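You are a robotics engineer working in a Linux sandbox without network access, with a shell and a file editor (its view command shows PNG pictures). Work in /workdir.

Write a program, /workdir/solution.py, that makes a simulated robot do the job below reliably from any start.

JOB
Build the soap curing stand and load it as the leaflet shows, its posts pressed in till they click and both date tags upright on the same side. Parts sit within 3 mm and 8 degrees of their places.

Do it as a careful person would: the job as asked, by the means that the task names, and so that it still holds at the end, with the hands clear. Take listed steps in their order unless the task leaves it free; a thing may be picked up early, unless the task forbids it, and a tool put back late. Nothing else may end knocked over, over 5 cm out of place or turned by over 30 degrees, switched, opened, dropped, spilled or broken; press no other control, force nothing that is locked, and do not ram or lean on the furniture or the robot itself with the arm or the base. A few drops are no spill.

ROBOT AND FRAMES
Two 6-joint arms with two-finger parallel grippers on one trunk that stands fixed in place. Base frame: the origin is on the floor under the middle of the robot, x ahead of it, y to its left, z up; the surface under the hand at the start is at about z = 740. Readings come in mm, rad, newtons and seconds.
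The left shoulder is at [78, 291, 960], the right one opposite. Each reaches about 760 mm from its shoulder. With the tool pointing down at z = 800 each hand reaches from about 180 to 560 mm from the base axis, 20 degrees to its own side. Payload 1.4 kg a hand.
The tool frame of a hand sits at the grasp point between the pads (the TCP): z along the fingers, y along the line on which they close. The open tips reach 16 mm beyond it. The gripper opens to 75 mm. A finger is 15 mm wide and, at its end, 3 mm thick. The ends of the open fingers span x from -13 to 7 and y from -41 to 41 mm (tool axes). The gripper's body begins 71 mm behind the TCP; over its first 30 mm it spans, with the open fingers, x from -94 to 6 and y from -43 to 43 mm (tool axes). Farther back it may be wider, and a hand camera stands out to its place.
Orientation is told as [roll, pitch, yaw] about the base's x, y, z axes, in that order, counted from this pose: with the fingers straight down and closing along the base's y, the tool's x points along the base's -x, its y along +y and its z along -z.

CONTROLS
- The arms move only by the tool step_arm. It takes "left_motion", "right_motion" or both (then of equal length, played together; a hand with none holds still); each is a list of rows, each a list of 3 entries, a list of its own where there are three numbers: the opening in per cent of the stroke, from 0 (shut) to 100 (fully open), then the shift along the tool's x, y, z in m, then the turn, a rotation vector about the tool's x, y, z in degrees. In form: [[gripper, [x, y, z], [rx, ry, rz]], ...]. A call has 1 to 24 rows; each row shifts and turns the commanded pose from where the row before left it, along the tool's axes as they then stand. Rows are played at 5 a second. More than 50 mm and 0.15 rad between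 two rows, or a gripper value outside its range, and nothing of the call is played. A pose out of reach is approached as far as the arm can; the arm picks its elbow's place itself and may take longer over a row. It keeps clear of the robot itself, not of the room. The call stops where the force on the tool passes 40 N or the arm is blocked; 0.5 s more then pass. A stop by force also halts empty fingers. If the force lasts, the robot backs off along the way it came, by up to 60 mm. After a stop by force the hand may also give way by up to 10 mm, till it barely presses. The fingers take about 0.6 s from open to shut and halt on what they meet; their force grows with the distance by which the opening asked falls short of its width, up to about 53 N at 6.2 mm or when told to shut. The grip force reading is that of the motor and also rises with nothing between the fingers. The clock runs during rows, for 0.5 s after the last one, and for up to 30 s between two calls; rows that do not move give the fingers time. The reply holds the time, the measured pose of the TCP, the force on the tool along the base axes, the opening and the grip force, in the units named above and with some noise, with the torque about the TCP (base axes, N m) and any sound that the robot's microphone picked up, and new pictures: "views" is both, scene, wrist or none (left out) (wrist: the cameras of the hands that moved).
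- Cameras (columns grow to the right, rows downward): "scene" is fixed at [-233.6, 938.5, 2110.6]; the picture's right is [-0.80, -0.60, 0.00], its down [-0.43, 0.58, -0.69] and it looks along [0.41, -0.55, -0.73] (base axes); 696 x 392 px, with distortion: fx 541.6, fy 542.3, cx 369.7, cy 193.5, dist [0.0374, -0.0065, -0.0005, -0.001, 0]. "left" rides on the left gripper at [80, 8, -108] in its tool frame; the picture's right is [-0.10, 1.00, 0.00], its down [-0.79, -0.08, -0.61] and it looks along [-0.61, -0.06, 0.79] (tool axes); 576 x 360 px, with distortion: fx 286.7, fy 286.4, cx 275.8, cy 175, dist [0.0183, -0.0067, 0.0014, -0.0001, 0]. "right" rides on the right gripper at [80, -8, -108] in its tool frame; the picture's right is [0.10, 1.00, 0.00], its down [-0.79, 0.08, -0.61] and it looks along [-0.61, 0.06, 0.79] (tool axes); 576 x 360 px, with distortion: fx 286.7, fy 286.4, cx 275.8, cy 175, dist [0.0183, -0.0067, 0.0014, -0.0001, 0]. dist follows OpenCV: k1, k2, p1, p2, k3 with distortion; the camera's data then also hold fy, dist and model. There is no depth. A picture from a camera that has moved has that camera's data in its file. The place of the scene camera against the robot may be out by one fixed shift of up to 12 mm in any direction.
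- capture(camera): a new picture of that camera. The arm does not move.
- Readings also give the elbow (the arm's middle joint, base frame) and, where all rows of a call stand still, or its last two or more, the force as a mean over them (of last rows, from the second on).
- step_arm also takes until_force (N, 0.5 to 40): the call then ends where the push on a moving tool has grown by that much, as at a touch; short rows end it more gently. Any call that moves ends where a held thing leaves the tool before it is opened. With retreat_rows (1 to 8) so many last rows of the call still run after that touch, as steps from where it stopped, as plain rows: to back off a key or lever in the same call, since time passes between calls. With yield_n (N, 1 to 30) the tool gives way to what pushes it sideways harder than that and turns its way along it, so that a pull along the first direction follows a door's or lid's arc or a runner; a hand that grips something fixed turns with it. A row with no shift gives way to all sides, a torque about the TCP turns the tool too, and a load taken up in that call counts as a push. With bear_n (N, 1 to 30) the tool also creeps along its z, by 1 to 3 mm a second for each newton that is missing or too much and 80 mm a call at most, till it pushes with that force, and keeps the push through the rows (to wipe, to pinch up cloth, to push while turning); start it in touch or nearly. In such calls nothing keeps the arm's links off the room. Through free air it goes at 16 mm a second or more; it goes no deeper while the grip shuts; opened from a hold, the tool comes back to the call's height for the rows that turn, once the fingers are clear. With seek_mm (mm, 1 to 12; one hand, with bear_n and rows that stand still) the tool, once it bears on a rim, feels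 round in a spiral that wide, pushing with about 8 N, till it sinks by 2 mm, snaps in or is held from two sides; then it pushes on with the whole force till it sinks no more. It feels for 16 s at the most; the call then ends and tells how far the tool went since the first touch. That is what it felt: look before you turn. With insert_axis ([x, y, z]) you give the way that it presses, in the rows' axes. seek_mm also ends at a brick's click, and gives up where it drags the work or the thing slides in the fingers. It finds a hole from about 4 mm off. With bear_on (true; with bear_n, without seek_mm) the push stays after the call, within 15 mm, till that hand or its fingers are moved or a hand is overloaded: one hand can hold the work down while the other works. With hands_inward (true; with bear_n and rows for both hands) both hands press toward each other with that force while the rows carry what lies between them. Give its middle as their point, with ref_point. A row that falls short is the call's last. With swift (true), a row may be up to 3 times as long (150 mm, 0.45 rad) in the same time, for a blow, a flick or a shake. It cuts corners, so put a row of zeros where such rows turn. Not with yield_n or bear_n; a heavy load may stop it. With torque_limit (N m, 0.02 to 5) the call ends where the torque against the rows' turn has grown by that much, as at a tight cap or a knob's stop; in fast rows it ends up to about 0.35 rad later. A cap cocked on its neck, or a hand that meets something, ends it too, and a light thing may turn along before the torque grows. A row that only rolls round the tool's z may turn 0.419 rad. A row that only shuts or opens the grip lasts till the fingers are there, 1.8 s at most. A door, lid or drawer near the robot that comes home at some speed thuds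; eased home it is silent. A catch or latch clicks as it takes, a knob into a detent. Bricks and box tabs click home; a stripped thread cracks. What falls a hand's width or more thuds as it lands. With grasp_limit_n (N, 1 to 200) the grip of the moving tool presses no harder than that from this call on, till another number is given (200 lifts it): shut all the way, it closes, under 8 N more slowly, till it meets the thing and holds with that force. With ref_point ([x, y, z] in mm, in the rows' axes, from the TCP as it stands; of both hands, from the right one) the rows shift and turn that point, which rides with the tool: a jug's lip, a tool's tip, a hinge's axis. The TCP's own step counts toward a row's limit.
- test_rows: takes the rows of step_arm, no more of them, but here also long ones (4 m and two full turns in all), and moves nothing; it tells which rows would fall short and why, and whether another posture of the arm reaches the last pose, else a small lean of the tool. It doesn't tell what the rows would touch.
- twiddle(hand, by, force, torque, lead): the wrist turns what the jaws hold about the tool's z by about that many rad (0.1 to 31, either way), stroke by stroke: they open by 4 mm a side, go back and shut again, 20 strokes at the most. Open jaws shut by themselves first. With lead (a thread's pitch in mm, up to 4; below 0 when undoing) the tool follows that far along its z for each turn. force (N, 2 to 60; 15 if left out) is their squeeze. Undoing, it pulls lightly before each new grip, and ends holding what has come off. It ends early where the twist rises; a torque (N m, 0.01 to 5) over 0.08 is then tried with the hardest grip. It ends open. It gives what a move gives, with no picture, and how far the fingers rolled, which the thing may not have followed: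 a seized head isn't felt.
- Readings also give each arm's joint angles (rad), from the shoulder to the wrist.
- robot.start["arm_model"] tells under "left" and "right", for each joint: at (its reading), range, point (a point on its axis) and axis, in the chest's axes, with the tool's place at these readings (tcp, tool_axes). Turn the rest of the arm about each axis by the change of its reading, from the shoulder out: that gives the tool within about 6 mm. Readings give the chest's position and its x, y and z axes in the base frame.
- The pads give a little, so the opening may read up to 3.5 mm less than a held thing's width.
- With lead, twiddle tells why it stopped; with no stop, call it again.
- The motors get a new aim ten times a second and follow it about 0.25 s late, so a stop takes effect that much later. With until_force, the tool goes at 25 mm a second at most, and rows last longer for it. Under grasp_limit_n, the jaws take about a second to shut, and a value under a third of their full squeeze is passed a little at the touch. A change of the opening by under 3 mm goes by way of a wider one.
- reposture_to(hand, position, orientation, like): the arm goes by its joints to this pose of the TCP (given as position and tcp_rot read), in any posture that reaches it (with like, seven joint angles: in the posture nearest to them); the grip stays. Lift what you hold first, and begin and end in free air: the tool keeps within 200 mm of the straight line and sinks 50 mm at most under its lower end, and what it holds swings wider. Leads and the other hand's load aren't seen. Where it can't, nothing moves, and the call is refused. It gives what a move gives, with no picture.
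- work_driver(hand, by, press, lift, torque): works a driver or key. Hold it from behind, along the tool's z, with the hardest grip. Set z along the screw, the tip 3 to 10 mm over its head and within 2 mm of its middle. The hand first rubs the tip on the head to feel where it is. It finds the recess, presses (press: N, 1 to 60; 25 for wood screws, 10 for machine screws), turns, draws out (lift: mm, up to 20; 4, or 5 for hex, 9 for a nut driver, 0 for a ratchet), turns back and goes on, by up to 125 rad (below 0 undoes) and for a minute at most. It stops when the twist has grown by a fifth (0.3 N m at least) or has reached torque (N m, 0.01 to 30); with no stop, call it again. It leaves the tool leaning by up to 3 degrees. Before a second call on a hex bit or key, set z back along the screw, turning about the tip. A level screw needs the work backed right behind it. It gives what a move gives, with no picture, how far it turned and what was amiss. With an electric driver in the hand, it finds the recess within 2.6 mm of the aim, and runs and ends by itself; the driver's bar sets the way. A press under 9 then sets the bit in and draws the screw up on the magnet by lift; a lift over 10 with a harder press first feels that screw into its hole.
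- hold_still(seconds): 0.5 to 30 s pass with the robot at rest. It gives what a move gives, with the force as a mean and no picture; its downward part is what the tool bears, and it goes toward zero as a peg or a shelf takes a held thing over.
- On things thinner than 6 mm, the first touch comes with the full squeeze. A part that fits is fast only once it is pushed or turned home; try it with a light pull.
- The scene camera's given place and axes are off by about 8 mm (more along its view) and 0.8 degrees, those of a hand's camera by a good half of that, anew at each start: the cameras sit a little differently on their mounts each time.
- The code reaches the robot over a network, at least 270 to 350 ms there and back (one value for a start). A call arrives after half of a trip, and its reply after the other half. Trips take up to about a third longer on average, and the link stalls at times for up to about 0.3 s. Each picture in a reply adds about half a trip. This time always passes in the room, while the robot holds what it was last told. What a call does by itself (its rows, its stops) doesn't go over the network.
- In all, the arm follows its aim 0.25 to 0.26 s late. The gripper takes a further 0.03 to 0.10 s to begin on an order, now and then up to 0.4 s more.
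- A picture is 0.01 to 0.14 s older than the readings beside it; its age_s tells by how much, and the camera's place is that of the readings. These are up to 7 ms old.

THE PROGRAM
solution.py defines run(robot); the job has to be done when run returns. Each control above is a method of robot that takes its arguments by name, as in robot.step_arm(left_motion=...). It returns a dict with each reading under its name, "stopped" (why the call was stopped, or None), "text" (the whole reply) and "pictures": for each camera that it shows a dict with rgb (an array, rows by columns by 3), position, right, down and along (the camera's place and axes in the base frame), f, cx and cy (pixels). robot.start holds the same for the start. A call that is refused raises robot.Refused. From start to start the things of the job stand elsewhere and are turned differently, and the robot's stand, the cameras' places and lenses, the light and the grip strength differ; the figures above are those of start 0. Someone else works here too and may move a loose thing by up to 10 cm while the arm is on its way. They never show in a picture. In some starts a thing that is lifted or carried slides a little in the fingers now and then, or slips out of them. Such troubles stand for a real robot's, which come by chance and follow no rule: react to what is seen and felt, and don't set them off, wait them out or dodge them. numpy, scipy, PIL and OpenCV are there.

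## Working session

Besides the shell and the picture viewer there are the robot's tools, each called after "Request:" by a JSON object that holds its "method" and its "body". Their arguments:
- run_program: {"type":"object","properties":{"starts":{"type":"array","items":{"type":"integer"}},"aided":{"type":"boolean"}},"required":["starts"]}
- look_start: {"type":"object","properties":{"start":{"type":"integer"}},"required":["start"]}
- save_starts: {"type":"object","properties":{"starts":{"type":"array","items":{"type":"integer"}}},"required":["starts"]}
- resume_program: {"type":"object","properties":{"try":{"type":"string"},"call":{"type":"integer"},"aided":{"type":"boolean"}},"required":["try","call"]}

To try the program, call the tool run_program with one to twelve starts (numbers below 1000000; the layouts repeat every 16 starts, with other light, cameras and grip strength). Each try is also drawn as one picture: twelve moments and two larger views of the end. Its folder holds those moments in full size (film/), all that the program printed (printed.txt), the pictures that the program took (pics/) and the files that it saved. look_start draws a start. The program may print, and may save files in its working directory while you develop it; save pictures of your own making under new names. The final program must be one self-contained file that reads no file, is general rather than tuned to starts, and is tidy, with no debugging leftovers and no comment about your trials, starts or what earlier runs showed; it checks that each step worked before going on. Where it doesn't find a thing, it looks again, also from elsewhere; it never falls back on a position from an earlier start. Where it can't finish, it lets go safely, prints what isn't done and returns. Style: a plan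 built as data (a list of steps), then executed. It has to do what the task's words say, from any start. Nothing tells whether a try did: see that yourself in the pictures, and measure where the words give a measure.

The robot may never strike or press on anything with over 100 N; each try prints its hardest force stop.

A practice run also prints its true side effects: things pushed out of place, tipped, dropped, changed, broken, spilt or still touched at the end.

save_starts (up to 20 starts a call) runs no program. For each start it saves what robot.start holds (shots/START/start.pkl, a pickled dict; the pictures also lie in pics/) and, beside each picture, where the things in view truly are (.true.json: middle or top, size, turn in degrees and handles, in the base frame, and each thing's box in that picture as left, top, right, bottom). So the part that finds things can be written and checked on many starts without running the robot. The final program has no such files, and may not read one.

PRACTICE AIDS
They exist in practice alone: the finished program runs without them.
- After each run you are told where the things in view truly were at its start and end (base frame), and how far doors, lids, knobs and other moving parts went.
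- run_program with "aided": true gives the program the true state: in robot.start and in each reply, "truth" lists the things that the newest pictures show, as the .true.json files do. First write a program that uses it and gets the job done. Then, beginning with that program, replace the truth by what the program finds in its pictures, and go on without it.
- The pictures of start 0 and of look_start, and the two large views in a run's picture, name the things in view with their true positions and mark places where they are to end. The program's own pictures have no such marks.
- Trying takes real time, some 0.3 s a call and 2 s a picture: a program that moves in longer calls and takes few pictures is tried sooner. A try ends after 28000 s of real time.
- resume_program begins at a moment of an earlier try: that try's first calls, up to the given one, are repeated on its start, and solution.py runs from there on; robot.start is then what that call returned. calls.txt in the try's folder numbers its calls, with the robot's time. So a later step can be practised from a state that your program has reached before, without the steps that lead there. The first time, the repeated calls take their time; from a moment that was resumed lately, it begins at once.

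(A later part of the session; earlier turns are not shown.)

```bash
cd /workdir; cat src/70_scene.py
```

```text
# ----------------------------------------------------------------- knowing where things are

Seat = namedtuple("Seat", "kind colour tray offset")
STOCK = {("soap", "honey"): 3, ("soap", "rose"): 3, ("soap", "clay"): 3, ("soap", "charcoal"): 3,
         ("tag", "blue"): 1, ("tag", "orange"): 1, ("post", "wood"): 4}
# Hand poses for the survey: x and y from the base (y to the arm's own side), z, yaw, lean and roll.
SURVEY = ((-200, 120, 990, -10, 0, 0), (-120, 230, 930, -75, 10, 0), (-190, 40, 920, -15, 35, 10),
          (-110, -60, 950, 65, 0, 0), (-150, 150, 925, -20, -15, -12), (-230, 100, 940, -40, 25, -15),
          (-200, 400, 1000, 0, 0, 0), (-60, 250, 1000, 45, 0, 0), (-60, 430, 980, -45, 5, 0),
          (-170, 200, 1000, 70, 0, 0))
IN_VIEW = np.array([-23.0, 0.0, 174.0])


def best_fit(pictures, thing, starts, prior, reaches, others):
    """The best of the fits from several starting poses; the first one wins a near tie."""
    fits = [fit_edges(pictures, thing, start, prior, reaches, others) for start in starts]
    return max(fits, key=lambda fit: fit.support * share(fit) * (1.15 if fit is fits[0] else 1))


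class Scene:
    """Both arms and all that is known about the table."""

    def __init__(self, robot, seats):
        self.arms = [Arm(robot, "right", -1), Arm(robot, "left", 1)]
        self.seats, self.active = seats, self.arms[1]
        self.table, self.trays, self.things, self.lost = None, {}, [], []
        self.pressed, self.margin = set(), 22

    def others(self, thing):
        return [other for other in self.things if other is not thing]

    def holder(self, thing):
        return next((arm for arm in self.arms if arm.load is thing), None)

    def obstacles(self, but=None):
        if self.table is None:
            return Obstacles([], [(shift((500, 0, TABLE_Z)), (800, 1200, 6)), PLATFORM])
        return Obstacles(self.others(but), self.table.fixtures + self.table.holders)

    def seat_pose(self, seat):
        return self.trays[seat.tray].pose @ shift(seat.offset)

    def travel(self, arm, joints):
        """Takes a hand to joint readings over a free way, once the other hand is parked."""
        if arm is not self.active:
            self.park(self.active)
            self.active = arm
        way = np.vstack([arm.joints, route(arm, joints, self.obstacles(arm.load), self.margin)])
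        if arm.play(way[1:]):
            self.margin += 12
            reached = norm(way - arm.joints).argmin()
            arm.play(way[max(0, reached - 3):reached + 1][::-1])
            raise Trouble("the arm was stopped on its way")

    def go(self, arm, pose):
        joints, room = arm.solve(pose)
        if room < -9:
            raise Trouble("a place is out of reach")
        self.travel(arm, joints)

    def park(self, arm):
        self.travel(arm, arm.chain.solve(hand_pose((250, arm.side * 440, 1020), arm.side * 25, 12))[0])

    def first_sight(self):
        """Looks from above till base and deck are seen."""
        for side, x, y in ((0, 300, -150), (0, 260, -50), (0, 350, -240), (1, 300, 0), (0, 380, -120), (1, 260, 80)):
            arm = self.arms[side]
            arm.opening = 0
            self.go(arm, hand_pose((x, y, 1010)))
            picture = arm.look()
            trays = spot_trays(picture)
            if trays:
                return picture, trays
        raise Trouble("base and deck were not found")

    def survey(self):
        """Looks over the table with both hands, calibrates the arms and finds all parts."""
        self.active.opening = 0
        picture, trays = self.first_sight()
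        pictures = [picture]
        sightings = [sighting(picture, tray, fit) for tray, fit in zip(trays, sight_trays(picture, trays))]
        calibrate(self.arms, trays, sightings)
        for arm in self.arms:
            for x, y, z, yaw, lean, roll in SURVEY:
                wish, home = np.r_[trays[0].position[:2] + (x, arm.side * y), z], (330, arm.side * 200, 940)
                poses = [hand_pose(at, arm.side * yaw, lean, arm.side * roll) for at in np.linspace(wish, home, 11)]
                for pose in [pose for pose in poses if arm.solve(pose)[1] > 3][:1]:
                    self.go(arm, pose)
                    pictures.append(arm.look())
                    sightings += [sighting(pictures[-1], tray, fit)
                                  for tray, fit in zip(trays, sight_trays(pictures[-1], trays))
                                  if share(fit) > 0.6 and fit.support > 90]
                    calibrate(self.arms, trays, sightings)
            arm.fingertip = find_fingertip([picture for picture in pictures if picture.arm is arm])
            calibrate(self.arms, trays, sightings)
        for picture in pictures:
            picture.update()
        for tray in trays:
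            face_slot(tray, pictures)
        self.table, self.things = Table(pictures, trays[0]), list(trays)
        self.trays = {tray.kind: tray for tray in trays}
        search = Search(pictures, self.table, self.table.origin, 700)
        posts, bar = search.find_posts(self.things)
        self.things += posts
        self.table.holders += [bar] if posts else []
        self.lost = [Thing(kind, colour, shift(self.table.origin)) for (kind, colour), count in STOCK.items()
                     for _ in range(count - len(posts) * (kind == "post"))]
        self.pick_out(search, fallen=False)
        for thing in self.things[2:]:
            thing.pose = refit(pictures, thing, spread((5, 5, 3), (5, 5, 8)), (4, 3, 2, 2), self.things).pose
            if thing.kind == "tag":
                stand = level(np.r_[thing.position[:2], MAT_Z + 8], heading(thing.pose[:3, 0]))
                self.table.holders.append((stand, np.array([13.0, 19.0, 8.0])))

    def pick_out(self, search, fallen=True):
        """Takes those of the lost things into stock that a search shows."""
        for tray in [thing for thing in self.lost if thing.kind in TRAY_TOP]:
            others = [thing for thing in self.things if not thing.seat]
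            for fit, found in search.find(tray.kind, tray.colour, 1, others, fallen):
                turns = [found.pose @ turn(Z, yaw) for yaw in (0, 180)]
                self.restore(tray, min(turns, key=lambda pose: apart(pose, tray.pose)[1]))
        for kind, colour in STOCK:
            wanted = [thing for thing in self.lost if (thing.kind, thing.colour) == (kind, colour)]
            if wanted:
                for (fit, found), thing in zip(search.find(kind, colour, len(wanted), self.things, fallen), wanted):
                    self.restore(thing, found.pose)

    def restore(self, thing, pose):
        """Notes where a lost thing has been found."""
        self.lost.remove(thing)
        self.things.append(thing)
        self.note_pose(thing, pose)

    def note_pose(self, thing, pose):
        """Notes where a resting thing is, and whether that is in one of its seats."""
        if thing.kind == "base":
            pose = level(np.r_[pose[:2, 3], MAT_Z], heading(pose[:3, 0]))
        self.carry_along(thing, pose @ inverse(thing.pose))
        thing.seat = next((seat for seat in self.seats if self.sits(thing, seat)), None)
        if thing.seat:
            goal = self.seat_pose(thing.seat)
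            goal = min((goal @ turned for turned in SYMMETRIES[thing.kind]), key=lambda goal: apart(goal, pose)[1])
            self.carry_along(thing, goal @ inverse(pose))

    def carry_along(self, thing, step):
        """Notes that a thing has moved, with all that sits in it."""
        thing.pose = step @ thing.pose
        for other in self.things:
            if other.seat and other.seat.tray == thing.kind:
                self.carry_along(other, step)

    def sits(self, thing, seat, goal=None):
        """Whether a thing sits in a seat. A post only counts once it has been pressed in."""
        if seat[:2] != (thing.kind, thing.colour) or thing.kind == "post" and seat not in self.pressed:
            return False
        goal = self.seat_pose(seat) if goal is None else goal
        angle = min(apart(goal @ turned, thing.pose)[1] for turned in SYMMETRIES[thing.kind])
        return norm(thing.position - goal[:3, 3]) < 5.5 and angle < (1.7 if thing.kind == "deck" else 9)

    def mislay(self, thing):
        """Notes that a thing isn't where it was thought to be."""
        thing.seat = None
        self.things.remove(thing)
        self.lost.append(thing)

    def look_at(self, place, count, rise=0):
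        """Pictures of a place, from viewpoints as far apart as can be reached."""
        pictures, obstacles, balls, views = [], self.obstacles(), hand_balls(STROKE), []
        for arm in self.arms:
            facing = heading(place - arm.chain.shoulder)
            tools = np.array([hand_pose(place, facing + yaw, lean) @ shift(-IN_VIEW * stretch - rise * Z)
                              for yaw in range(-90, 91, 15) for lean in (-10, 5, 20, 35) for stretch in (1, 1.4)])
            joints, room = arm.solve(tools)
            good = (room > 8) & (tools[:, 2, 3] > 885) & (obstacles.clearance(arm, joints, balls, 30.0) > 25)
            views += [(arm, tool, unit((tool @ arm.eye)[:3, 3] - place)) for tool in tools[good]]

        def worth(view):
            arm, tool, direction = view
            novelty = min([norm(direction - unit(picture.pose[:3, 3] - place)) for picture in pictures] + [0.6])
            return novelty - 0.25 * (arm is not self.active) - norm(tool[:3, 3] - place) / 900 + 0.3 * direction[2]

        for _ in range(count if views else 0):
            arm, tool, _ = max(views, key=worth)
            arm.opening = 0
            self.go(arm, tool)
            pictures.append(arm.look())
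        return pictures

    def take_stock(self, pictures):
        """Refits the things that the pictures show well and returns them. Notes those that have gone.

        What sits under the deck or in a lost tray is left as it is known.
        """
        seen, deck = [], self.trays["deck"]
        for thing in self.things + self.lost:
            tray = thing.seat and self.trays[thing.seat.tray]
            if self.holder(thing) or tray in self.lost or tray and deck.seat and deck not in (thing, tray):
                continue
            near = [picture for picture in pictures if norm(picture.pose[:3, 3] - thing.position) < 430]
            fit = refit(near, thing, spread(3, 2), (5, 4, 3, 2), self.things)
            if fit.samples < 50 or thing.kind == "base" and share(fit) < 0.45:
                continue
            seen.append(thing)
            if thing in self.lost:
                if share(fit) > 0.62:
                    self.restore(thing, fit.pose)
            elif share(fit) < 0.32:
                self.mislay(thing)
            elif thing.kind != "base":
                self.note_pose(thing, fit.pose)
        return seen

    def inspect(self, things):
        """Looks at things till each has been seen well."""
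        for _ in range(3):
            if things:
                seen = self.take_stock(self.look_at(np.mean([thing.position for thing in things], 0), 2))
                things = [thing for thing in things if thing not in seen]

    def find_lost(self):
        """Looks for lost things where they were last, then all over the table."""
        places = [self.table.origin + (x, y, 20) for y in (-440, -220, 0, 220, 440) for x in (-130, 90)]
        tried = []
        while self.lost and places:
            fresh = [thing for thing in self.lost if thing not in tried]
            places.sort(key=lambda place: -norm(place - self.lost[0].position))
            place = np.r_[fresh[0].position[:2], self.floor_under(fresh[0]) + 20] if fresh else places.pop()
            tried += fresh[:1]
            pictures = self.look_at(place, 3, 20 if fresh else 40)
            self.take_stock(pictures)
            self.pick_out(Search(pictures, self.table, place, 200, self.trays["deck"].position[2] + 110))
        if self.lost:
            raise Trouble("not found: " + ", ".join(thing.name for thing in self.lost))

    def floor_under(self, thing):
        """The height of what a thing would fall on."""
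        deck = self.trays["deck"]
        return deck.position[2] if deck.covers(thing.position, 0) else MAT_Z

    def confirm(self, picture, thing):
        """Finds a resting thing in a close picture. Raises Trouble if it isn't about where it was."""
        steps = [(0, 0)] + [(x, y) for x in (-12, 0, 12) for y in (-12, 0, 12) if x or y]
        starts = [shift((x, y, 0)) @ thing.pose for x, y in steps]
        near = [other for other in self.others(thing) if norm(other.position - thing.position) < 260]
        fit = best_fit([picture], thing, starts, spread((8, 8, 2), (1.5, 1.5, 6)), (10, 7, 5, 3, 2, 2), near)
        if share(fit) < 0.36:
            self.mislay(thing)
            raise Trouble(f"the {thing.name} is not where it was")
        thing.pose = fit.pose
        return fit

    def sight_tray(self, picture, tray, start):
        """The tray's pose as this picture has it, or None if it shows too little of it."""
        others, prior, reaches = self.others(tray), spread((3, 3, 2.5), 0.6), (8, 6, 4, 3, 2, 2)
        fit = fit_edges([picture], tray, start, prior, reaches, others)
        if share(fit) < 0.5 and fit.samples > 60:
            starts = [shift((x, y, 0)) @ start for x in (0, -10, 10) for y in (0, -10, 10)]
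            fit = best_fit([picture], tray, starts, spread((6, 6, 2.5), (0.6, 0.6, 3)), (12, 10) + reaches, others)
            if share(fit) < 0.4:
                self.mislay(tray)
                raise Trouble(f"the {tray.name} is not where it was")
        if share(fit) < 0.4 or fit.samples < 25:
            return None
        seen = level(np.r_[fit.pose[:2, 3], tray.position[2]], heading(fit.pose[:3, 0]))
        distance, angle = apart(tray.pose, seen)
        if fit.support > 60 and (distance > 4.5 or angle > 1.3):
            self.carry_along(self.trays[tray.seat.tray] if tray.seat else tray, seen @ inverse(tray.pose))
        return fit.pose
```

```bash
cd /workdir; cat src/80_job.py src/90_plan.py
```

```text
# ------------------------------------------------------------------------- moving things

SQUEEZE = {"soap": 25, "tag": 25, "post": 50, "deck": 50}
# How exactly a thing has to meet its seat, and how deep the seats are.
PLAY = {"soap": 0.8, "tag": 0.6, "post": 0.6, "deck": 1.2}
SEAT_DEPTH = 12.0
DRAG_PRESS, PATIENCE = 7.0, 14


class Handling:
    """One move: takes a thing and leaves it in its seat, or on the table."""

    def __init__(self, scene, move):
        self.scene, self.move, self.arm, self.thing = scene, move, move.arm, move.thing
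        self.target, self.anchor = move.target, move.arm.hold
        if move.seat:
            self.tray = scene.trays[move.seat.tray]
            self.in_tray = inverse(self.tray.pose) @ move.target

    def carry_out(self):
        """The deck hides the base once it is held, so the base is sighted before."""
        if self.move.grasp.width == 0:
            self.drag()
            return
        if self.thing.kind == "deck" and self.move.seat and not self.arm.load:
            self.scene.go(self.arm, shift(LIFT * Z) @ self.target @ self.move.grasp.pose)
            self.aim(self.arm.look())
        if self.arm.load or self.take():
            self.scene.go(self.arm, self.tool_at(LIFT))
            if self.move.seat:
                self.insert()
            else:
                self.lower()
            self.leave()

    def grasp_pose(self):
        return swung(self.thing.pose, self.move.askew) @ self.move.grasp.pose

    def widest_opening(self):
        """The fingers open wider than they must where there is room."""
        least, obstacles = opening_for(self.move.grasp.width, self.move.askew), self.scene.obstacles(self.thing)
        joints = self.arm.solve(approach_poses(self.grasp_pose())[:3])[0]
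        gaps = [obstacles.clearance(self.arm, joints, hand_balls(min(STROKE, least + more))).min() for more in (0, 6, 12)]
        return min(STROKE, least + 6 * sum(gap > min(7, gaps[0] - 0.1) for gap in gaps[1:]))

    def approach(self, pose):
        """Moves gently to a pose. The joints' friction may stop the move, but not twice at one spot."""
        arm = self.arm
        for _ in range(4):
            before = arm.pose
            stopped = arm.slide(pose, pace=5, until_force=18)
            if apart(arm.pose, pose)[0] < 4:
                return
            if not stopped:
                arm.slide(arm.pose, onward=True)
            if apart(before, arm.pose)[0] < 3:
                break
        arm.slide(backed(arm.pose, RETREAT), pace=8)
        raise Trouble(f"the fingers met something at the {self.thing.name}")

    def take(self):
        """Grips the thing and lifts it. Returns False if it stands otherwise than the move was planned for."""
        arm, thing, grasp, planned = self.arm, self.thing, self.move.grasp, self.thing.pose
        arm.opening = self.widest_opening()
        self.scene.go(arm, backed(self.grasp_pose(), BACK_OFF))
        self.scene.confirm(arm.look(), thing)
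        distance, angle = apart(planned, thing.pose)
        if distance > 9 or angle > 8:
            return False
        if arm.opening - grasp.width < 9:
            self.approach(backed(self.grasp_pose(), 34))
            self.scene.confirm(arm.look(), thing)
            arm.settle(backed(self.grasp_pose(), 30), 16 * Z, 0.7)
        self.approach(self.grasp_pose())
        astray = difference(self.grasp_pose(), arm.pose) * (1, 0, 1, 0, 1, 0)
        arm.grip(0, SQUEEZE[thing.kind])
        if not grasp.width - 4.5 < arm.width < grasp.width + 3:
            arm.grip(opening_for(grasp.width, self.move.askew))
            arm.slide(backed(arm.pose, BACK_OFF), pace=10)
            self.scene.mislay(thing)
            raise Trouble(f"the {thing.name} was not gripped well")
        self.anchor = inverse(grasp.pose @ twist(astray))
        arm.load, arm.hold, arm.span, thing.seat = thing, self.anchor, arm.width, None
        arm.slide(shift(LIFT * Z) @ arm.pose, pace=7)
        return True

    def sight_load(self, picture):
        """Finds how the thing sits in the fingers, in which it may have slid down or swung."""
        arm, thing, tool = self.arm, self.thing, picture.tool
        prior, reaches = spread((2, 0.5, 2), (1, 2, 1), tool[:3, :3]), (8, 6, 4, 3, 2, 2)
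        near = [other for other in self.scene.others(thing) if other.kind in TRAY_TOP or other.seat]
        for drops, swings, sides in (((0, 6, 12, 18, -6), (0, 9, -9, 18, -18), (0,)),
                                     ((0, 9, 18, 27), range(-48, 49, 12), (-8, 0, 8))):
            starts = [shift(-drop * Z) @ tool @ shift(side * X) @ turn(Y, swing) @ self.anchor
                      for drop, swing, side in itertools.product(drops, swings, sides)]
            fit = best_fit([picture], thing, starts, prior, reaches, near)
            if share(fit) > 0.5:
                break
        if share(fit) > 0.36:
            if max(apart(tool @ self.anchor, fit.pose)) > 3:
                fit = fit_edges([picture], thing, fit.pose, prior, reaches[2:], near)
                self.anchor = inverse(tool) @ fit.pose
            arm.hold = inverse(tool) @ fit.pose
        thing.pose = tool @ arm.hold
        return fit

    def aim(self, picture):
        """Finds the seat as this picture has it, if it shows enough of the tray."""
        seen = self.scene.sight_tray(picture, self.tray, self.target @ inverse(self.in_tray))
        if seen is not None:
            self.target = seen @ self.in_tray
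        return seen is not None

    def sight(self):
        picture = self.arm.look()
        self.sight_load(picture)
        if self.move.seat and self.thing.kind != "deck":
            self.aim(picture)

    def tool_at(self, height, offset=(0, 0)):
        """The tool's pose when the thing is so high above its target."""
        return shift(np.r_[offset, height]) @ self.target @ inverse(self.arm.hold)

    def height(self):
        return (self.arm.pose @ self.arm.hold)[2, 3] - self.target[2, 3]

    def sink(self, height):
        """Moves straight down or up to a height. Returns how far the thing stays above it."""
        arm = self.arm
        aimed = (arm.aim @ arm.hold)[2, 3] - self.target[2, 3]
        arm.slide(shift((height - aimed) * Z) @ arm.aim, pace=3.5, onward=True)
        return self.height() - height

    def line_up(self):
        """Brings the thing upright above its target, however it has come to sit in the fingers."""
        for _ in range(3):
            self.sight()
            distance, angle = apart(self.tool_at(self.height()), self.arm.pose)
            if distance < 6 and angle < 4:
                return
            joints, room = self.arm.solve(np.array([self.tool_at(height) for height in (0, LIFT)]))
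            gap = self.scene.obstacles(self.thing).clearance(self.arm, joints, hand_balls(self.arm.width)).min()
            if room.min() < -6 or gap < -3:
                raise Trouble(f"the {self.thing.name} has moved too far in the fingers")
            if self.height() < SEAT_DEPTH + 4:
                self.sink(LIFT)
            self.arm.slide(self.tool_at(LIFT - 4), pace=6)

    def insert(self):
        """Lowers the thing into its seat. Where it meets the rim, it looks again and tries beside."""
        arm, thing = self.arm, self.thing
        self.line_up()
        for attempt in range(18):
            offset = spokes(8)[attempt * 3 % 8, :2] * max(0, attempt - 1) ** 0.5 * PLAY[thing.kind]
            foot = carry(arm.hold, -FOOT[thing.kind] * self.target[2, :3])
            arm.settle(self.tool_at(SEAT_DEPTH + 3.5, offset), foot, PLAY[thing.kind])
            if self.push_home():
                self.scene.pressed.add(self.move.seat)
                return
            self.sink(SEAT_DEPTH + 4)
            if max(apart(self.tool_at(self.height()), arm.pose)) > 6:
                self.line_up()
        self.sink(LIFT)
        raise Trouble(f"the {thing.name} does not go into its place")

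    def push_home(self):
        """Lowers the thing by steps. Where it stays behind, a look tells the rim from the seat.

        A post has to click, or to stand the hardest push at its full depth.
        """
        arm, post = self.arm, self.thing.kind == "post"
        arm.heard = ""
        for height in (7, 2, -3, -9, -15) if post else (7, 2, -3, -7):
            self.sink(height)
            if post and "snap" in arm.heard:
                return True
            if self.height() > max(height, 0) + 2.8:
                self.sight()
                if self.height() > SEAT_DEPTH - 3.5:
                    return False
            if height < 0 and self.height() < 3.5 and not post:
                break
        if not post:
            self.sight()
        return self.height() < 4 and apart(self.target, arm.pose @ arm.hold)[1] < 6

    def lower(self):
        """Lowers the thing till the table bears it."""
        self.line_up()
        for height in (3, -3, -7, -11):
            if self.sink(height) > 2.5 and height < 0:
                break

    def leave(self):
        """Lets go, backs off and checks that the thing stands as it should."""
        arm, thing, seat = self.arm, self.thing, self.move.seat
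        if (arm.pose - arm.aim)[2, 3] > 4.5:
            self.sink(self.height() - 2)
        thing.pose, thing.seat = self.tray.pose @ self.in_tray if seat else arm.pose @ arm.hold, seat
        arm.let_go(release_for(self.move.grasp.width))
        arm.slide(backed(arm.pose, RETREAT), pace=8, grasp_limit_n=SQUEEZE[thing.kind])
        picture = arm.look()
        if not seat:
            self.scene.confirm(picture, thing)
            return
        if thing.kind != "deck":
            self.aim(picture)
        fit = fit_edges([picture], thing, self.target, spread(2, 2), (6, 4, 3, 2, 2), self.scene.others(thing))
        if share(fit) < 0.45 or not self.scene.sits(Thing(thing.kind, thing.colour, fit.pose), seat, self.target):
            self.scene.inspect([thing])
        if not thing.seat:
            raise Trouble(f"the {thing.name} does not sit in its place")

    def drag(self):
        """Presses the fingertips on the thing and draws it along. A standing soap falls over by that."""
        arm, thing = self.arm, self.thing
        way = shift(self.target[:3, 3] - thing.position)
        arm.opening = 0
        self.scene.go(arm, backed(self.grasp_pose(), BACK_OFF))
        self.scene.confirm(arm.look(), thing)
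        self.approach(shift(8 * Z) @ self.grasp_pose())
        arm.slide(shift(-DRAG_PRESS * Z) @ self.grasp_pose(), pace=4)
        arm.slide(way @ arm.aim, pace=4, onward=True)
        arm.slide(shift(LIFT * Z) @ arm.pose, pace=8)
        thing.pose, thing.failures = way @ thing.pose, []
        self.scene.mislay(thing)


class Job:
    """Works through the steps of a plan."""

    def __init__(self, robot, plan):
        self.scene = Scene(robot, [seat for step in plan for seat in step.seats])
        self.troubles = (Trouble, robot.Refused)

    def open_seats(self, *steps):
        """The empty seats of the first of these steps that has any."""
        for step in steps:
            seats = [seat for seat in step.seats if all(thing.seat != seat for thing in self.scene.things)]
            if seats:
                return seats
        return []

    def planner(self, thing, without=()):
        scene = self.scene
        return Planner(scene.arms, scene.table, thing, [other for other in scene.others(thing) if other not in without])

    def next_move(self, seats):
        """Shares the loose things out among the seats and chooses the move to make first."""
        scene, pairs, direct = self.scene, [], {}
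        for arm in scene.arms:
            if arm.load:
                return self.onward_move(arm, seats)
        for kind, colour in sorted({seat[:2] for seat in seats}):
            own = [seat for seat in seats if seat[:2] == (kind, colour)]
            loose = [thing for thing in scene.things if (thing.kind, thing.colour, thing.seat) == (kind, colour, None)]
            for thing in loose:
                planner = self.planner(thing)
                for seat in own:
                    move = planner.move_to(seat, scene.seat_pose(seat), scene.active, True)
                    far = 8 + norm(thing.position - scene.seat_pose(seat)[:3, 3]) / 300
                    direct[thing, seat] = (move.cost if move else far), move
            pairs += min((list(zip(things, own)) for things in itertools.permutations(loose, len(own))),
                         key=lambda share_out: sum(direct[pair][0] for pair in share_out))
        # Far posts go in first, since near ones would be in the way.
        pairs.sort(key=lambda pair: direct[pair][0] - (pair[1].kind == "post") * scene.seat_pose(pair[1])[0, 3] / 25)
        for thing, seat in pairs:
            cost, move = direct[thing, seat]
            if cost > REGRASP_COST:
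                move = self.planner(thing).move_to(seat, scene.seat_pose(seat), scene.active, False)
            if len(thing.failures) > 3:
                move = self.planner(thing).drag_nearer() or move
            if move:
                return move
        for thing, seat in pairs:
            move = self.clearing_move(thing, seat) or self.planner(thing).drag_nearer()
            if move:
                return move
        scene.inspect([pairs[0][0]])
        raise Trouble(f"the {pairs[0][0].name} can't be taken")

    def onward_move(self, arm, seats):
        """A move for a thing that is still held: to a seat, or else to the table for a new grip."""
        scene, thing = self.scene, arm.load
        thing.pose = arm.pose @ arm.hold
        planner = self.planner(thing)
        moves = [planner.move_to(seat, scene.seat_pose(seat), arm, True)
                 for seat in seats if seat[:2] == (thing.kind, thing.colour)]
        move = min(filter(None, moves), key=lambda move: move.cost, default=None)
        if move is None or thing.kind in ("soap", "deck") and len(thing.failures) % 2 == 0:
            move = planner.move_aside() or move or planner.move_aside(any_stance=True)
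        if move is None:
            raise Trouble(f"there is no place for the {thing.name}")
        return move

    def clearing_move(self, thing, seat):
        """A move that takes away a loose soap which leaves the thing or the hand no room."""
        scene = self.scene
        loose = [other for other in scene.others(thing) if other.kind == "soap" and not other.seat]
        move = self.planner(thing, loose).move_to(seat, scene.seat_pose(seat), scene.active, False)
        if move:
            tools = approach_poses(np.array([swung(thing.pose, move.askew), move.target]) @ move.grasp.pose)
            joints = move.arm.solve(tools.reshape(-1, 4, 4))[0]
            balls = hand_balls(opening_for(move.grasp.width, move.askew))
            for other in loose:
                gap = min(Obstacles([other]).clearance(move.arm, joints, balls).min(),
                          Obstacles([other]).gaps(carry(move.target, surface_points(thing))).min())
                aside = self.planner(other).move_aside([thing.position, move.target[:3, 3]]) if gap < 3 else None
                if aside:
                    return aside
        return None

    def make(self, move):
        """Makes a move, and notes how the hand stood if it fails."""
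        try:
            Handling(self.scene, move).carry_out()
        except Dropped:
            raise
        except self.troubles:
            move.thing.failures.append((move.arm, move.arm.pose))
            raise

    def attempt(self, action, *arguments):
        """The result of an action, or False if something went wrong in it."""
        try:
            return action(*arguments)
        except self.troubles as trouble:
            print(f"Trying again: {trouble}")
            if isinstance(trouble, Dropped):
                self.scene.mislay(trouble.thing)
            return False

    def advance(self, steps):
        """Makes the next move for these steps. With none left, returns whether all is seen to be well."""
        scene = self.scene
        scene.find_lost()
        if self.open_seats(*steps):
            self.make(self.next_move(self.open_seats(*steps)))
            return False
        scene.inspect([thing for thing in scene.things if thing.seat in steps[-1].seats])
        return not self.open_seats(*steps)

    def work_off(self, steps):
        """Fills the seats of the last step, and any of the steps before that have come empty."""
        most, tries = 0, 0
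        while not self.attempt(self.advance, steps):
            seated = sum(bool(thing.seat) for thing in self.scene.things)
            most, tries = max(most, seated), 0 if seated > most else tries + 1
            if tries > PATIENCE:
                raise Trouble("too many tries have failed")

    def withdraw(self):
        """Sets down what a hand may still hold, and takes the hands out of the way."""
        for arm in self.scene.arms:
            if arm.load:
                self.make(self.onward_move(arm, []))
        self.scene.park(self.scene.active)
        return True


# ------------------------------------------------------------------------------ the plan

Step = namedtuple("Step", "title seats")


def pockets(tray, *colours):
    """A tray's six pockets from left to right, as seen from the side with the slot."""
    height = TRAY_TOP[tray] - POCKET_DEPTH + SOAP_HALF[2]
    return [Seat("soap", colour, tray, (0, y, height)) for colour, y in zip(colours, POCKETS_Y)]


def slot(tray, colour):
    return [Seat("tag", colour, tray, (SLOT_X, 0, TRAY_TOP[tray] - SLOT_DEPTH + TAG_HALF[2]))]


PLAN = [
    Step("stand the lower soaps in the base",
         pockets("base", "charcoal", "clay", "charcoal", "clay", "charcoal", "clay")),
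    Step("put the blue tag into the base", slot("base", "blue")),
    Step("press the four posts in till they click",
         [Seat("post", "wood", "base", (x, y, PLATE_TOP["base"] + POST_BODY / 2)) for x, y in HOLES.values()]),
    Step("set the deck on the posts, its slot above that of the base",
         [Seat("deck", "wood", "base", (0, 0, PLATE_TOP["base"] + POST_BODY))]),
    Step("stand the upper soaps in the deck",
         pockets("deck", "rose", "honey", "rose", "honey", "rose", "honey")),
    Step("put the orange tag into the deck", slot("deck", "orange")),
]


def run(robot):
    job = Job(robot, PLAN)
    try:
        job.scene.survey()
        for count in range(len(PLAN)):
            job.work_off(PLAN[:count + 1])
    except job.troubles as trouble:
        print(f"Stopped: {trouble}")
        print("Not done:", "; ".join(step.title for step in PLAN if job.open_seats(step)))
    for _ in range(4):
        if job.attempt(job.withdraw):
            return
```

```bash
cd /workdir; cat dev/trace.py dev/spy.py dev/lib.py dev/show.py dev/restore.py dev/ed.py dev/x_ring.py; ls runs/014_start1; ls start0 start0/pics
```

```text
_run = run
_print = print
def print(*a, **k):
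    if "file" in k: return _print(*a, **k)
    say("!!", *a)
    global _n
    _n += 1
    if _n < 7 or str(a[0]).startswith(("Stopped", "Not done", "END")): _print(*[str(x)[:110] for x in a])
_n = 0
STATE = open("state.pkl", "wb") if LOG else None
D = np.array([1, 1, 1, 57.3, 57.3, 57.3])
def lean_of(M): return int(np.degrees(np.arctan2(-M[2, 0], -M[2, 2])))
def snap(tag):
    sc = JOB.scene
    pickle.dump((SPY.n, tag, [a.error for a in sc.arms], [(t.kind, t.colour, t.pose, t.seat and tuple(t.seat)) for t in sc.things],
                 [(a.name, a.hold) for a in sc.arms if a.load], sc.table and dict(sc.table.__dict__)), STATE); STATE.flush()
def wrap(cls, name, before=None, after=None):
    old = getattr(cls, name)
    def new(self, *a, **k):
        keep = before(self, *a, **k) if before else None
        r = old(self, *a, **k)
        if after: after(self, keep, r, *a, **k)
        return r
    setattr(cls, name, new)
def _init(self, keep, r, *a):
    global JOB
    JOB = self
wrap(Job, "__init__", None, _init)
def _move(s):
    m = s.move; snap("move")
    say("MOVE", m.thing.name, m.thing.position, m.arm.name, "w%d lean %d>%d askew %s cost %.1f" % (m.grasp.width, lean_of(m.thing.pose @ m.grasp.pose), lean_of(m.target @ m.grasp.pose), m.askew, m.cost), "SEAT" if m.seat else "STAGE", m.target[:3, 3])
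wrap(Handling, "carry_out", _move)
wrap(Scene, "survey", None, lambda s, k, r: (snap("survey"), say("SURVEY", [(t.name, t.position.round().tolist()) for t in s.things], "lost", [t.name for t in s.lost])))
wrap(Scene, "confirm", lambda s, p, t: (snap("confirm " + t.name), t.pose)[1], lambda s, k, r, p, t: say("  confirm", t.name, step_between(k, t.pose) * D, "share %.2f n%d" % (share(r), r.samples)))
wrap(Scene, "sight_tray", lambda s, p, t, st: (snap("tray"), t.pose)[1], lambda s, k, r, p, t, st: say("  tray", None if r is None else step_between(k, r) * D, "MOVED" if t.pose is not k else ""))
wrap(Handling, "sight_load", lambda s, p: (snap("load"), p.tool @ s.arm.hold)[1], lambda s, k, r, p: say("  load", step_between(k, r.pose) * D, "share %.2f n%d" % (share(r), r.samples), "rel", step_between(s.target, s.thing.pose) * D))
wrap(Handling, "sink", None, lambda s, k, r, h: say("  sunk to %.0f" % h, step_between(s.target, s.arm.pose @ s.arm.hold) * D))
wrap(Handling, "push_home", None, lambda s, k, r: say("  HOME" if r else "  PECK", s.thing.name, "%.1f" % s.height(), s.arm.heard))
wrap(Scene, "mislay", lambda s, t: (snap("mislay"), say("  MISLAY", t.name, t.position)))
wrap(Scene, "take_stock", lambda s, p: (snap("stock"), {t: t.pose for t in s.things + s.lost})[1], lambda s, k, r, p: say("  STOCK", [(t.name[:6], "S" if t.seat else "L" if t in s.lost else round(float(apart(k[t], t.pose)[0]))) for t in r]))
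wrap(Scene, "pick_out", lambda s, *a, **kw: (snap("search"), list(s.lost))[1], lambda s, k, r, *a, **kw: say("  FOUND", [(t.name, t.position.round().tolist(), t.pose[2, :3].round(2).tolist(), bool(t.seat)) for t in k if t not in s.lost], "lost", [t.name for t in s.lost]))
_refit = refit
def run(robot):
    global SPY
    SPY = Spy(robot)
    try: _run(SPY)
    except Exception: say(traceback.format_exc()); _print(traceback.format_exc()[-250:])
    snap("end"); print("END calls %d cpu %.0f troubles %d seated %d" % (SPY.n, time.process_time(), _n, sum(bool(t.seat) for t in JOB.scene.things)))


import pickle, time, os, traceback
np.set_printoptions(precision=1, suppress=True, linewidth=200)
cv2.setNumThreads(1)
LOG = open("log.txt", "w") if os.path.basename(os.path.dirname(os.getcwd())) == "runs" else None


def say(*a):
    print(*a, file=LOG, flush=True)


def packed(r):
    r = dict(r); r["pictures"] = {h: {**p, "rgb": cv2.imencode(".png", np.asarray(p["rgb"], np.uint8))[1]} for h, p in r.get("pictures", {}).items()}
    return r


class Spy:
    def __init__(s, robot):
        s.r = robot; s.start = robot.start; s.Refused = robot.Refused; s.n = 0; s.t0 = time.time(); s.truth = None
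        s.f = open("log.pkl", "wb"); pickle.dump(packed(s.start), s.f)

    def __getattr__(s, name):
        def call(**k):
            r = getattr(s.r, name)(**k); s.n += 1; pickle.dump((name, k, packed(r)), s.f); s.f.flush()
            if r.get("truth"): s.truth = r["truth"]
            if name != "capture":
                h = "left" if "left_motion" in k else "right"
                say("   #%d t%.0f/%.0f/%.0f %s n%d" % (s.n, r["time_s"], time.time() - s.t0, time.process_time(), h[0], len(k.get(h + "_motion", []))),
                    " ".join("%s=%s" % (a[:5], b) for a, b in k.items() if "motion" not in a),
                    np.array(r[h + "_position"]), "F", np.array(r[h + "_contact_force"]), "w", r[h + "_gripper_width"], r[h + "_finger_force"], (r["stopped"] or "")[:110], r.get("heard") or "")
            else: say("   #%d picture %s" % (s.n, k["camera"]))
            return r
        return call
import sys,pickle,glob,time,os;sys.path.insert(0,'/workdir/dev')
exec(compile(''.join(open(f).read() for f in sorted(glob.glob('/workdir/src/*.py'))),'/workdir/v/built.py','exec'))
open('/workdir/v/built.py','w').write(''.join(open(f).read() for f in sorted(glob.glob('/workdir/src/*.py'))))
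np.set_printoptions(precision=2,suppress=True,linewidth=190)
from sheet import sheet
def arms_of(st):
    class R: start=st
    return {h:Arm(R,h,k) for h,k in (('left',1),('right',-1))}
def overlay(p,things,k=2,im=None,others=()):
    if im is None: im=cv2.resize(p.rgb,None,fx=k,fy=k,interpolation=cv2.INTER_CUBIC)
    for t in things:
        pts=visible_edges(p,t,t.pose,others)[0]
        for u in p.project(pts): cv2.circle(im,tuple(int(v) for v in np.round((u+.5)*k-.5)),1 if k>2 else 0,(0,255,255),-1)
    return im
def handline(p,im,k=2):
    m=cv2.resize(p.hand,None,fx=k,fy=k);cs,_=cv2.findContours(m,cv2.RETR_LIST,cv2.CHAIN_APPROX_NONE);cv2.drawContours(im,cs,-1,(255,0,255),1);return im
def unpack(r):
    r['pictures']={h:{**p,'rgb':cv2.imdecode(p['rgb'],1)} for h,p in r['pictures'].items()};return r
def readlog(d):
    f=open(d+'/log.pkl','rb');st=unpack(pickle.load(f));L=[]
    while True:
        try: n,k,r=pickle.load(f)
        except Exception: return st,L
        L.append((n,k,unpack(r)))
def survey_of(s):
    d='/workdir/runs/007_start%d'%s;st,L=readlog(d);A=arms_of(st);E,T=pickle.load(open(d+'/cal.pkl','rb'))
    A['right'].error,A['left'].error=E;P=[]
    for n,k,r in L:
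        if n=='capture': P.append(Picture(r['pictures'][k['camera']],A[k['camera']]))
        else:
            for a in A.values(): a.note(r)
    return A,P,[Thing('base','brown',T[0]),Thing('deck','wood',T[1])],st
sys.path.insert(0,'/workdir')
def truth_things(s):
    from tr import things
    os.chdir('/workdir');out=[]
    for t in things(s%16):
        n=t['name'].split()
        if n[-1]=='soap':
            M=level(t['centre'],t['yaw']-90)
            if t['tilt']==90: M=M@turn(X,90)
            x=Thing('soap',n[1],M);x.tilt=t['tilt'];out.append(x)
        if n[-1]=='tag': x=Thing('tag',n[0],level(t['centre'],0));x.tilt=0;out.append(x)
    b=[x for x in out if x.colour=='orange'][0].position+(188,260,0)
    for y in (229,281,333,385): x=Thing('post','wood',level((b[0]-188,b[1]+y,802),0));x.tilt=0;out.append(x)
    return out,b
def detail(p,t,pose=None,others=(),k=5,size=300):
    pose=t.pose if pose is None else pose
    pts,nr,kd=visible_edges(p,t,pose,others);c=p.project(pose[:3,3]);o=c-size/2/k
    im=cv2.warpAffine(p.rgb,np.array([[k,0,-o[0]*k],[0,k,-o[1]*k]],float),(size,size),flags=cv2.INTER_CUBIC)
    if len(pts):
        ac=unit((nr@p.pose[:3,:3])[:,:2]);px=p.project(pts);off,cl=match_edges(p,t,px,ac,kd,2)
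        for u,a,f,w in zip(px,ac,off,cl):
            g=w*np.exp(-.5*(f/.6)**2);cv2.circle(im,tuple(np.round((u-o)*k).astype(int).tolist()),1,(0,255,255) if g>.5 else (255,0,0) if w<.5 else (255,255,0),-1)
    return im
class Run:
    def __init__(s,d):
        s.d=d='/workdir/runs/'+d;f=open(d+'/log.pkl','rb');s.st=unpack(pickle.load(f));s.L=[None];s.S=[]
        while True:
            try: s.L.append(pickle.load(f))
            except Exception: break
        f=open(d+'/state.pkl','rb')
        while True:
            try: s.S.append(pickle.load(f))
            except Exception: break
        s.A=arms_of(s.st);s.A['right'].error,s.A['left'].error=s.S[-1][2]
    def pic(s,n):
        k=s.L[n][1];a=s.A[k['camera']]
        for m in range(n-1,0,-1):
            if s.L[m][0]=='step_arm': a.note(s.L[m][2]);break
        p=s.L[n][2]['pictures'][k['camera']];return Picture({**p,'rgb':cv2.imdecode(p['rgb'],1)},a)
    def snap(s,n,tag=''):
        c=[x for x in s.S if x[0]<=n and x[1].startswith(tag)];x=[y for y in c if y[0]==c[-1][0]][0]
        T=[]
        for k,c,M,seat in x[3]: T.append(Thing(k,c,M));T[-1].seat=seat and Seat(*seat)
        tab=Table.__new__(Table);tab.__dict__.update(x[5] or {});return T,dict(x[4]),tab
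    def truth(s,n): return s.L[n][2].get('truth')
def grid(ims,cols,name='v/a.png'):
    h=max(i.shape[0] for i in ims);w=max(i.shape[1] for i in ims);ims=[np.pad(i,((0,h-i.shape[0]),(0,w-i.shape[1]),(0,0))) for i in ims]
    ims+=[ims[0]*0]*(-len(ims)%cols);cv2.imwrite('/workdir/'+name,np.vstack([np.hstack(ims[k:k+cols]) for k in range(0,len(ims),cols)])[...,::-1])
def label(im,t): cv2.putText(im,str(t),(4,16),0,.55,(255,255,0),2);return im
from lib import *
R=Run(sys.argv[1]);ims=[];k=float(os.environ.get('K',1))
for n in map(int,sys.argv[2:]):
    p=R.pic(n);T=R.snap(n)[0];im=cv2.resize(p.rgb,None,fx=k,fy=k,interpolation=cv2.INTER_CUBIC)
    for t in T:
        if norm(t.position-p.pose[:3,3])<480: overlay(p,[t],k,im,[x for x in T if x is not t])
    ims.append(label(im,n))
grid(ims,int(os.environ.get('C',3 if k==1 else 2)))


def restore(robot, d, n):
    """dev only: the Job as it stood at call n of a run"""
    d = "/workdir/runs/" + d
    st = pickle.load(open(d + "/log.pkl", "rb")); now = robot.start; robot.start = st
    job = Job(robot, PLAN); robot.start = now; sc = job.scene
    f, S = open(d + "/state.pkl", "rb"), []
    while True:
        try: S.append(pickle.load(f))
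        except Exception: break
    x = [s for s in S if s[0] <= n][-1]
    for a, e in zip(sc.arms, x[2]): a.error = e; a.note(now); a.opening, a.aimed = a.width, a.joints
    for k, c, M, seat in x[3]: sc.things.append(Thing(k, c, M)); sc.things[-1].seat = seat and Seat(*seat)
    sc.trays = {t.kind: t for t in sc.things if t.kind in TRAY_TOP}
    sc.table = Table.__new__(Table); sc.table.__dict__.update(x[5])
    sc.active = min(sc.arms, key=lambda a: abs(a.pose[1, 3]) - a.pose[0, 3])
    return job
def sub(p,*pairs):
    p='/workdir/'+p;s=open(p).read()
    for a,b in zip(pairs[::2],pairs[1::2]):
        assert s.count(a)==1,(p,a,s.count(a));s=s.replace(a,b)
    open(p,'w').write(s)
def between(p,a,b,new):
    p='/workdir/'+p;s=open(p).read();i=s.index(a);j=s.index(b,i) if b else len(s);open(p,'w').write(s[:i]+new+s[j:])


def _run(robot):
    job = restore(robot, "009_start5", 327); sc = job.scene; arm = sc.arms[0]; deck = sc.trays["deck"]
    far = arm.joints.copy(); near = np.array([0.5, 0.39, 1.89, 0.61, 1.75, 0.42])
    def watch(tag, count):
        for k in range(count):
            r = robot.capture(camera="right"); p = Picture(r["pictures"]["right"], arm)
            pics.append((tag, r["text"][:60], r["pictures"]["right"]["age_s"], p))
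    pics = []
    for pace in (40, 24, 14):
        arm.play(eased(arm, [arm.joints, near], pace)[0][1:]); watch("pace %d" % pace, 6 if pace == 40 else 3)
        arm.play(eased(arm, [arm.joints, far], pace)[0][1:]); robot.hold_still(seconds=1)
    for tag, t, age, p in pics:
        f = sight_trays(p, [deck])[0]
        for k in range(3): f = fit_edges([p], deck, f.pose, spread(30, 5), (4, 3, 2, 2))
        tool = deck.pose @ inverse(f.pose) @ p.pose @ inverse(arm.eye)
        say(tag, t, age, "share %.2f" % share(f), "joints off", np.degrees(arm.solve(tool)[0] - p.joints), "read", np.degrees(p.joints - near))
calls.txt
film
film.png
log.pkl
log.txt
pics
printed.txt
solution.py
state.pkl
start0:
pics

start0/pics:
000_left.json
000_left.png
000_right.json
000_right.png
000_scene.json
000_scene.png
```

View /workdir/start0/pics/000_scene.png

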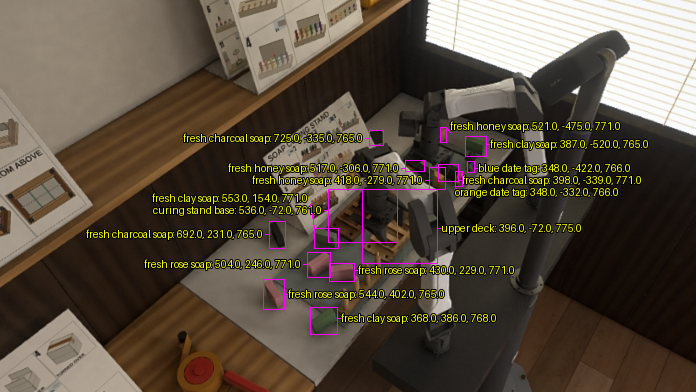

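```bash
cd /workdir; ls v | head -50; grep -n "tag" runs/014_start1/log.txt | head; sed -n '/MOVE blue tag/,/STOCK/p' runs/014_start1/log.txt | cut -c1-220 | head -70
```

```text
L7.pkl
L7b.pkl
a.png
b.png
ba.pkl
built.py
cal.pkl
col.pkl
err.pkl
l6.txt
o1.txt
o2.txt
s0_left.png
s0_right.png
s0_scene.png
sc0.png
sc1.png
sc2.png
sc3.png
things12.pkl
things13.pkl
things14.pkl
things15.pkl
things2.pkl
things3.pkl
things5.pkl
things6.pkl
things8.pkl
things9.pkl
41:  FOUND [('honey soap', [612.0, -254.0, 770.0], [-0.0, -0.01, 1.0], False), ('honey soap', [541.0, -395.0, 771.0], [-0.01, -0.01, 1.0], False), ('honey soap', [430.0, -433.0, 771.0], [0.0, -0.02, 1.0], False), ('rose soap', [455.0, 217.0, 770.0], [0.0, -0.0, 1.0], False), ('rose soap', [614.0, 304.0, 771.0], [-0.01, 0.0, 1.0], False), ('rose soap', [465.0, 470.0, 766.0], [-0.0, 0.01, 1.0], False), ('clay soap', [617.0, -436.0, 772.0], [-0.01, -0.02, 1.0], False), ('clay soap', [537.0, 275.0, 771.0], [-0.0, -0.0, 1.0], False), ('clay soap', [568.0, 389.0, 771.0], [-0.0, 0.0, 1.0], False), ('charcoal soap', [737.0, -335.0, 763.0], [-0.0, -0.02, 1.0], False), ('charcoal soap', [351.0, 232.0, 765.0], [-0.01, 0.0, 1.0], False), ('charcoal soap', [560.0, -523.0, 765.0], [0.01, 0.0, 1.0], False), ('blue tag', [395.0, -374.0, 766.0], [0.0, 0.01, 1.0], False), ('orange tag', [632.0, -263.0, 766.0], [0.0, 0.01, 1.0], False)] lost []
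42:SURVEY [('base', [585.0, -23.0, 746.0]), ('deck', [444.0, -22.0, 746.0]), ('post', [398.0, 207.0, 801.0]), ('post', [398.0, 259.0, 802.0]), ('post', [398.0, 312.0, 802.0]), ('post', [398.0, 364.0, 802.0]), ('honey soap', [612.0, -254.0, 770.0]), ('honey soap', [541.0, -395.0, 772.0]), ('honey soap', [430.0, -433.0, 771.0]), ('rose soap', [455.0, 217.0, 770.0]), ('rose soap', [614.0, 304.0, 771.0]), ('rose soap', [465.0, 470.0, 766.0]), ('clay soap', [617.0, -436.0, 772.0]), ('clay soap', [537.0, 275.0, 771.0]), ('clay soap', [568.0, 389.0, 771.0]), ('charcoal soap', [738.0, -335.0, 762.0]), ('charcoal soap', [351.0, 232.0, 765.0]), ('charcoal soap', [560.0, -523.0, 765.0]), ('blue tag', [395.0, -374.0, 767.0]), ('orange tag', [631.0, -263.0, 766.0])] lost []
239:MOVE blue tag [ 395.2 -373.6  767.2] right w40 lean 37>37 askew 0 cost 2.3 SEAT [548.4 -22.8 784. ]
242:  confirm blue tag [ 0.1 -0.2 -0.5 -0.4 -0.3  1.3] share 0.58 n62
261:  HOME blue tag 0.3 
375:!! Not done: stand the lower soaps in the base; press the four posts in till they click; set the deck on the posts, its slot above that of the base; stand the upper soaps in the deck; put the orange tag into the deck
MOVE blue tag [ 395.2 -373.6  767.2] right w40 lean 37>37 askew 0 cost 2.3 SEAT [548.4 -22.8 784. ]
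   #163 t315/546/26 r n14  [ 374.8 -374.2  836.5] F [ 2.  -0.2 -0.6] w 61.7 0.1  
   #164 picture right
  confirm blue tag [ 0.1 -0.2 -0.5 -0.4 -0.3  1.3] share 0.58 n62
   #165 t319/551/26 r n12 until=18 [ 391.1 -372.9  779.9] F [-1.8  0.2  1.3] w 61.7 0.1  
   #166 t321/554/26 r n1 grasp=25 [ 392.4 -372.3  780.3] F [-0.1  1.1  0.8] w 39.4 21.2  
   #167 t323/558/26 r n4  [ 393.1 -372.3  805.3] F [-0.4  0.  -2. ] w 39.4 21.1  
   #168 t329/568/26 r n24  [543.3 -23.8 826.3] F [-3.  -2.8  0. ] w 39.4 20.8  
   #169 picture right
  load [ 0.2 -0.3  0.   0.   0.5 -0.1] share 0.76 n62 rel [-1.9 -0.1 28.1  0.1  0.7 -0. ]
  tray [ 1.9 -2.2 -0.6 -0.1 -0.1 -0.2] 
   #170 t331/573/27 r n3  [546.8 -25.1 812.7] F [-3.6 -1.9  0.5] w 39.4 21.2  
   #171 t332/575/27 r n1  [547.2 -25.5 811.1] F [ 5.3  3.3 -0.9] w 39.4 21.0  
   #172 t333/579/27 r n3  [545.5 -26.2 804.6] F [-0.7  0.2  1.4] w 39.4 21.6  
  sunk to 7 [-1.2 -0.5  7.1 -0.  -0.   0.4]
   #173 t335/582/27 r n2  [545.6 -26.1 800. ] F [-2.  -0.2  1.6] w 39.4 20.7  
  sunk to 2 [-1.1 -0.3  2.5 -0.  -0.1  0.4]
   #174 t336/586/27 r n2  [545.5 -26.  797.6] F [-3.2  0.1  6.5] w 39.4 21.0  
  sunk to -3 [-1.2 -0.2  0.2 -0.  -0.1  0.4]
   #175 picture right
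  load [ 0.5  0.1 -0.6  0.1 -0.5  0. ] share 0.69 n37 rel [-0.9 -0.4 -0.5  0.1 -0.5  0.5]
  tray [ 1.9 -2.4 -1.3 -0.2 -0.1 -0.2] 
  HOME blue tag 0.3 
   #176 t338/592/27 r n1 grasp=5 [547.2 -26.  796.7] F [-5.6 -3.2  4.9] w 39.8 7.6  
   #177 t340/598/27 r n1  [547.2 -24.8 799.3] F [2.9 2.6 1.8] w 44.8 0.1  
   #178 t342/603/27 r n5 grasp=25 [538.2 -25.2 825.9] F [ 2.7  0.8 -1.1] w 43.7 0.1  
   #179 picture right
  tray [ 0.6  0.6  0.2 -0.1 -0.  -0.1] 
   #180 t345/606/27 r n6  [468.4 -24.6 938.5] F [ 1.4  0.3 -0.9] w 7.6 0.2  
   #181 picture right
   #182 t348/612/27 r n11  [505.5 -93.8 938.8] F [2.8 0.5 0. ] w 0.0 0.0  
   #183 picture right
  MISLAY charcoal soap [584.7  13.1 789. ]
  STOCK [('base', 0), ('deck', 2), ('honey ', 1), ('clay s', 'S'), ('clay s', 'S'), ('clay s', 'S'), ('charco', 'S'), ('charco', 'S'), ('charco', 'L'), ('blue t', 'S')]
```

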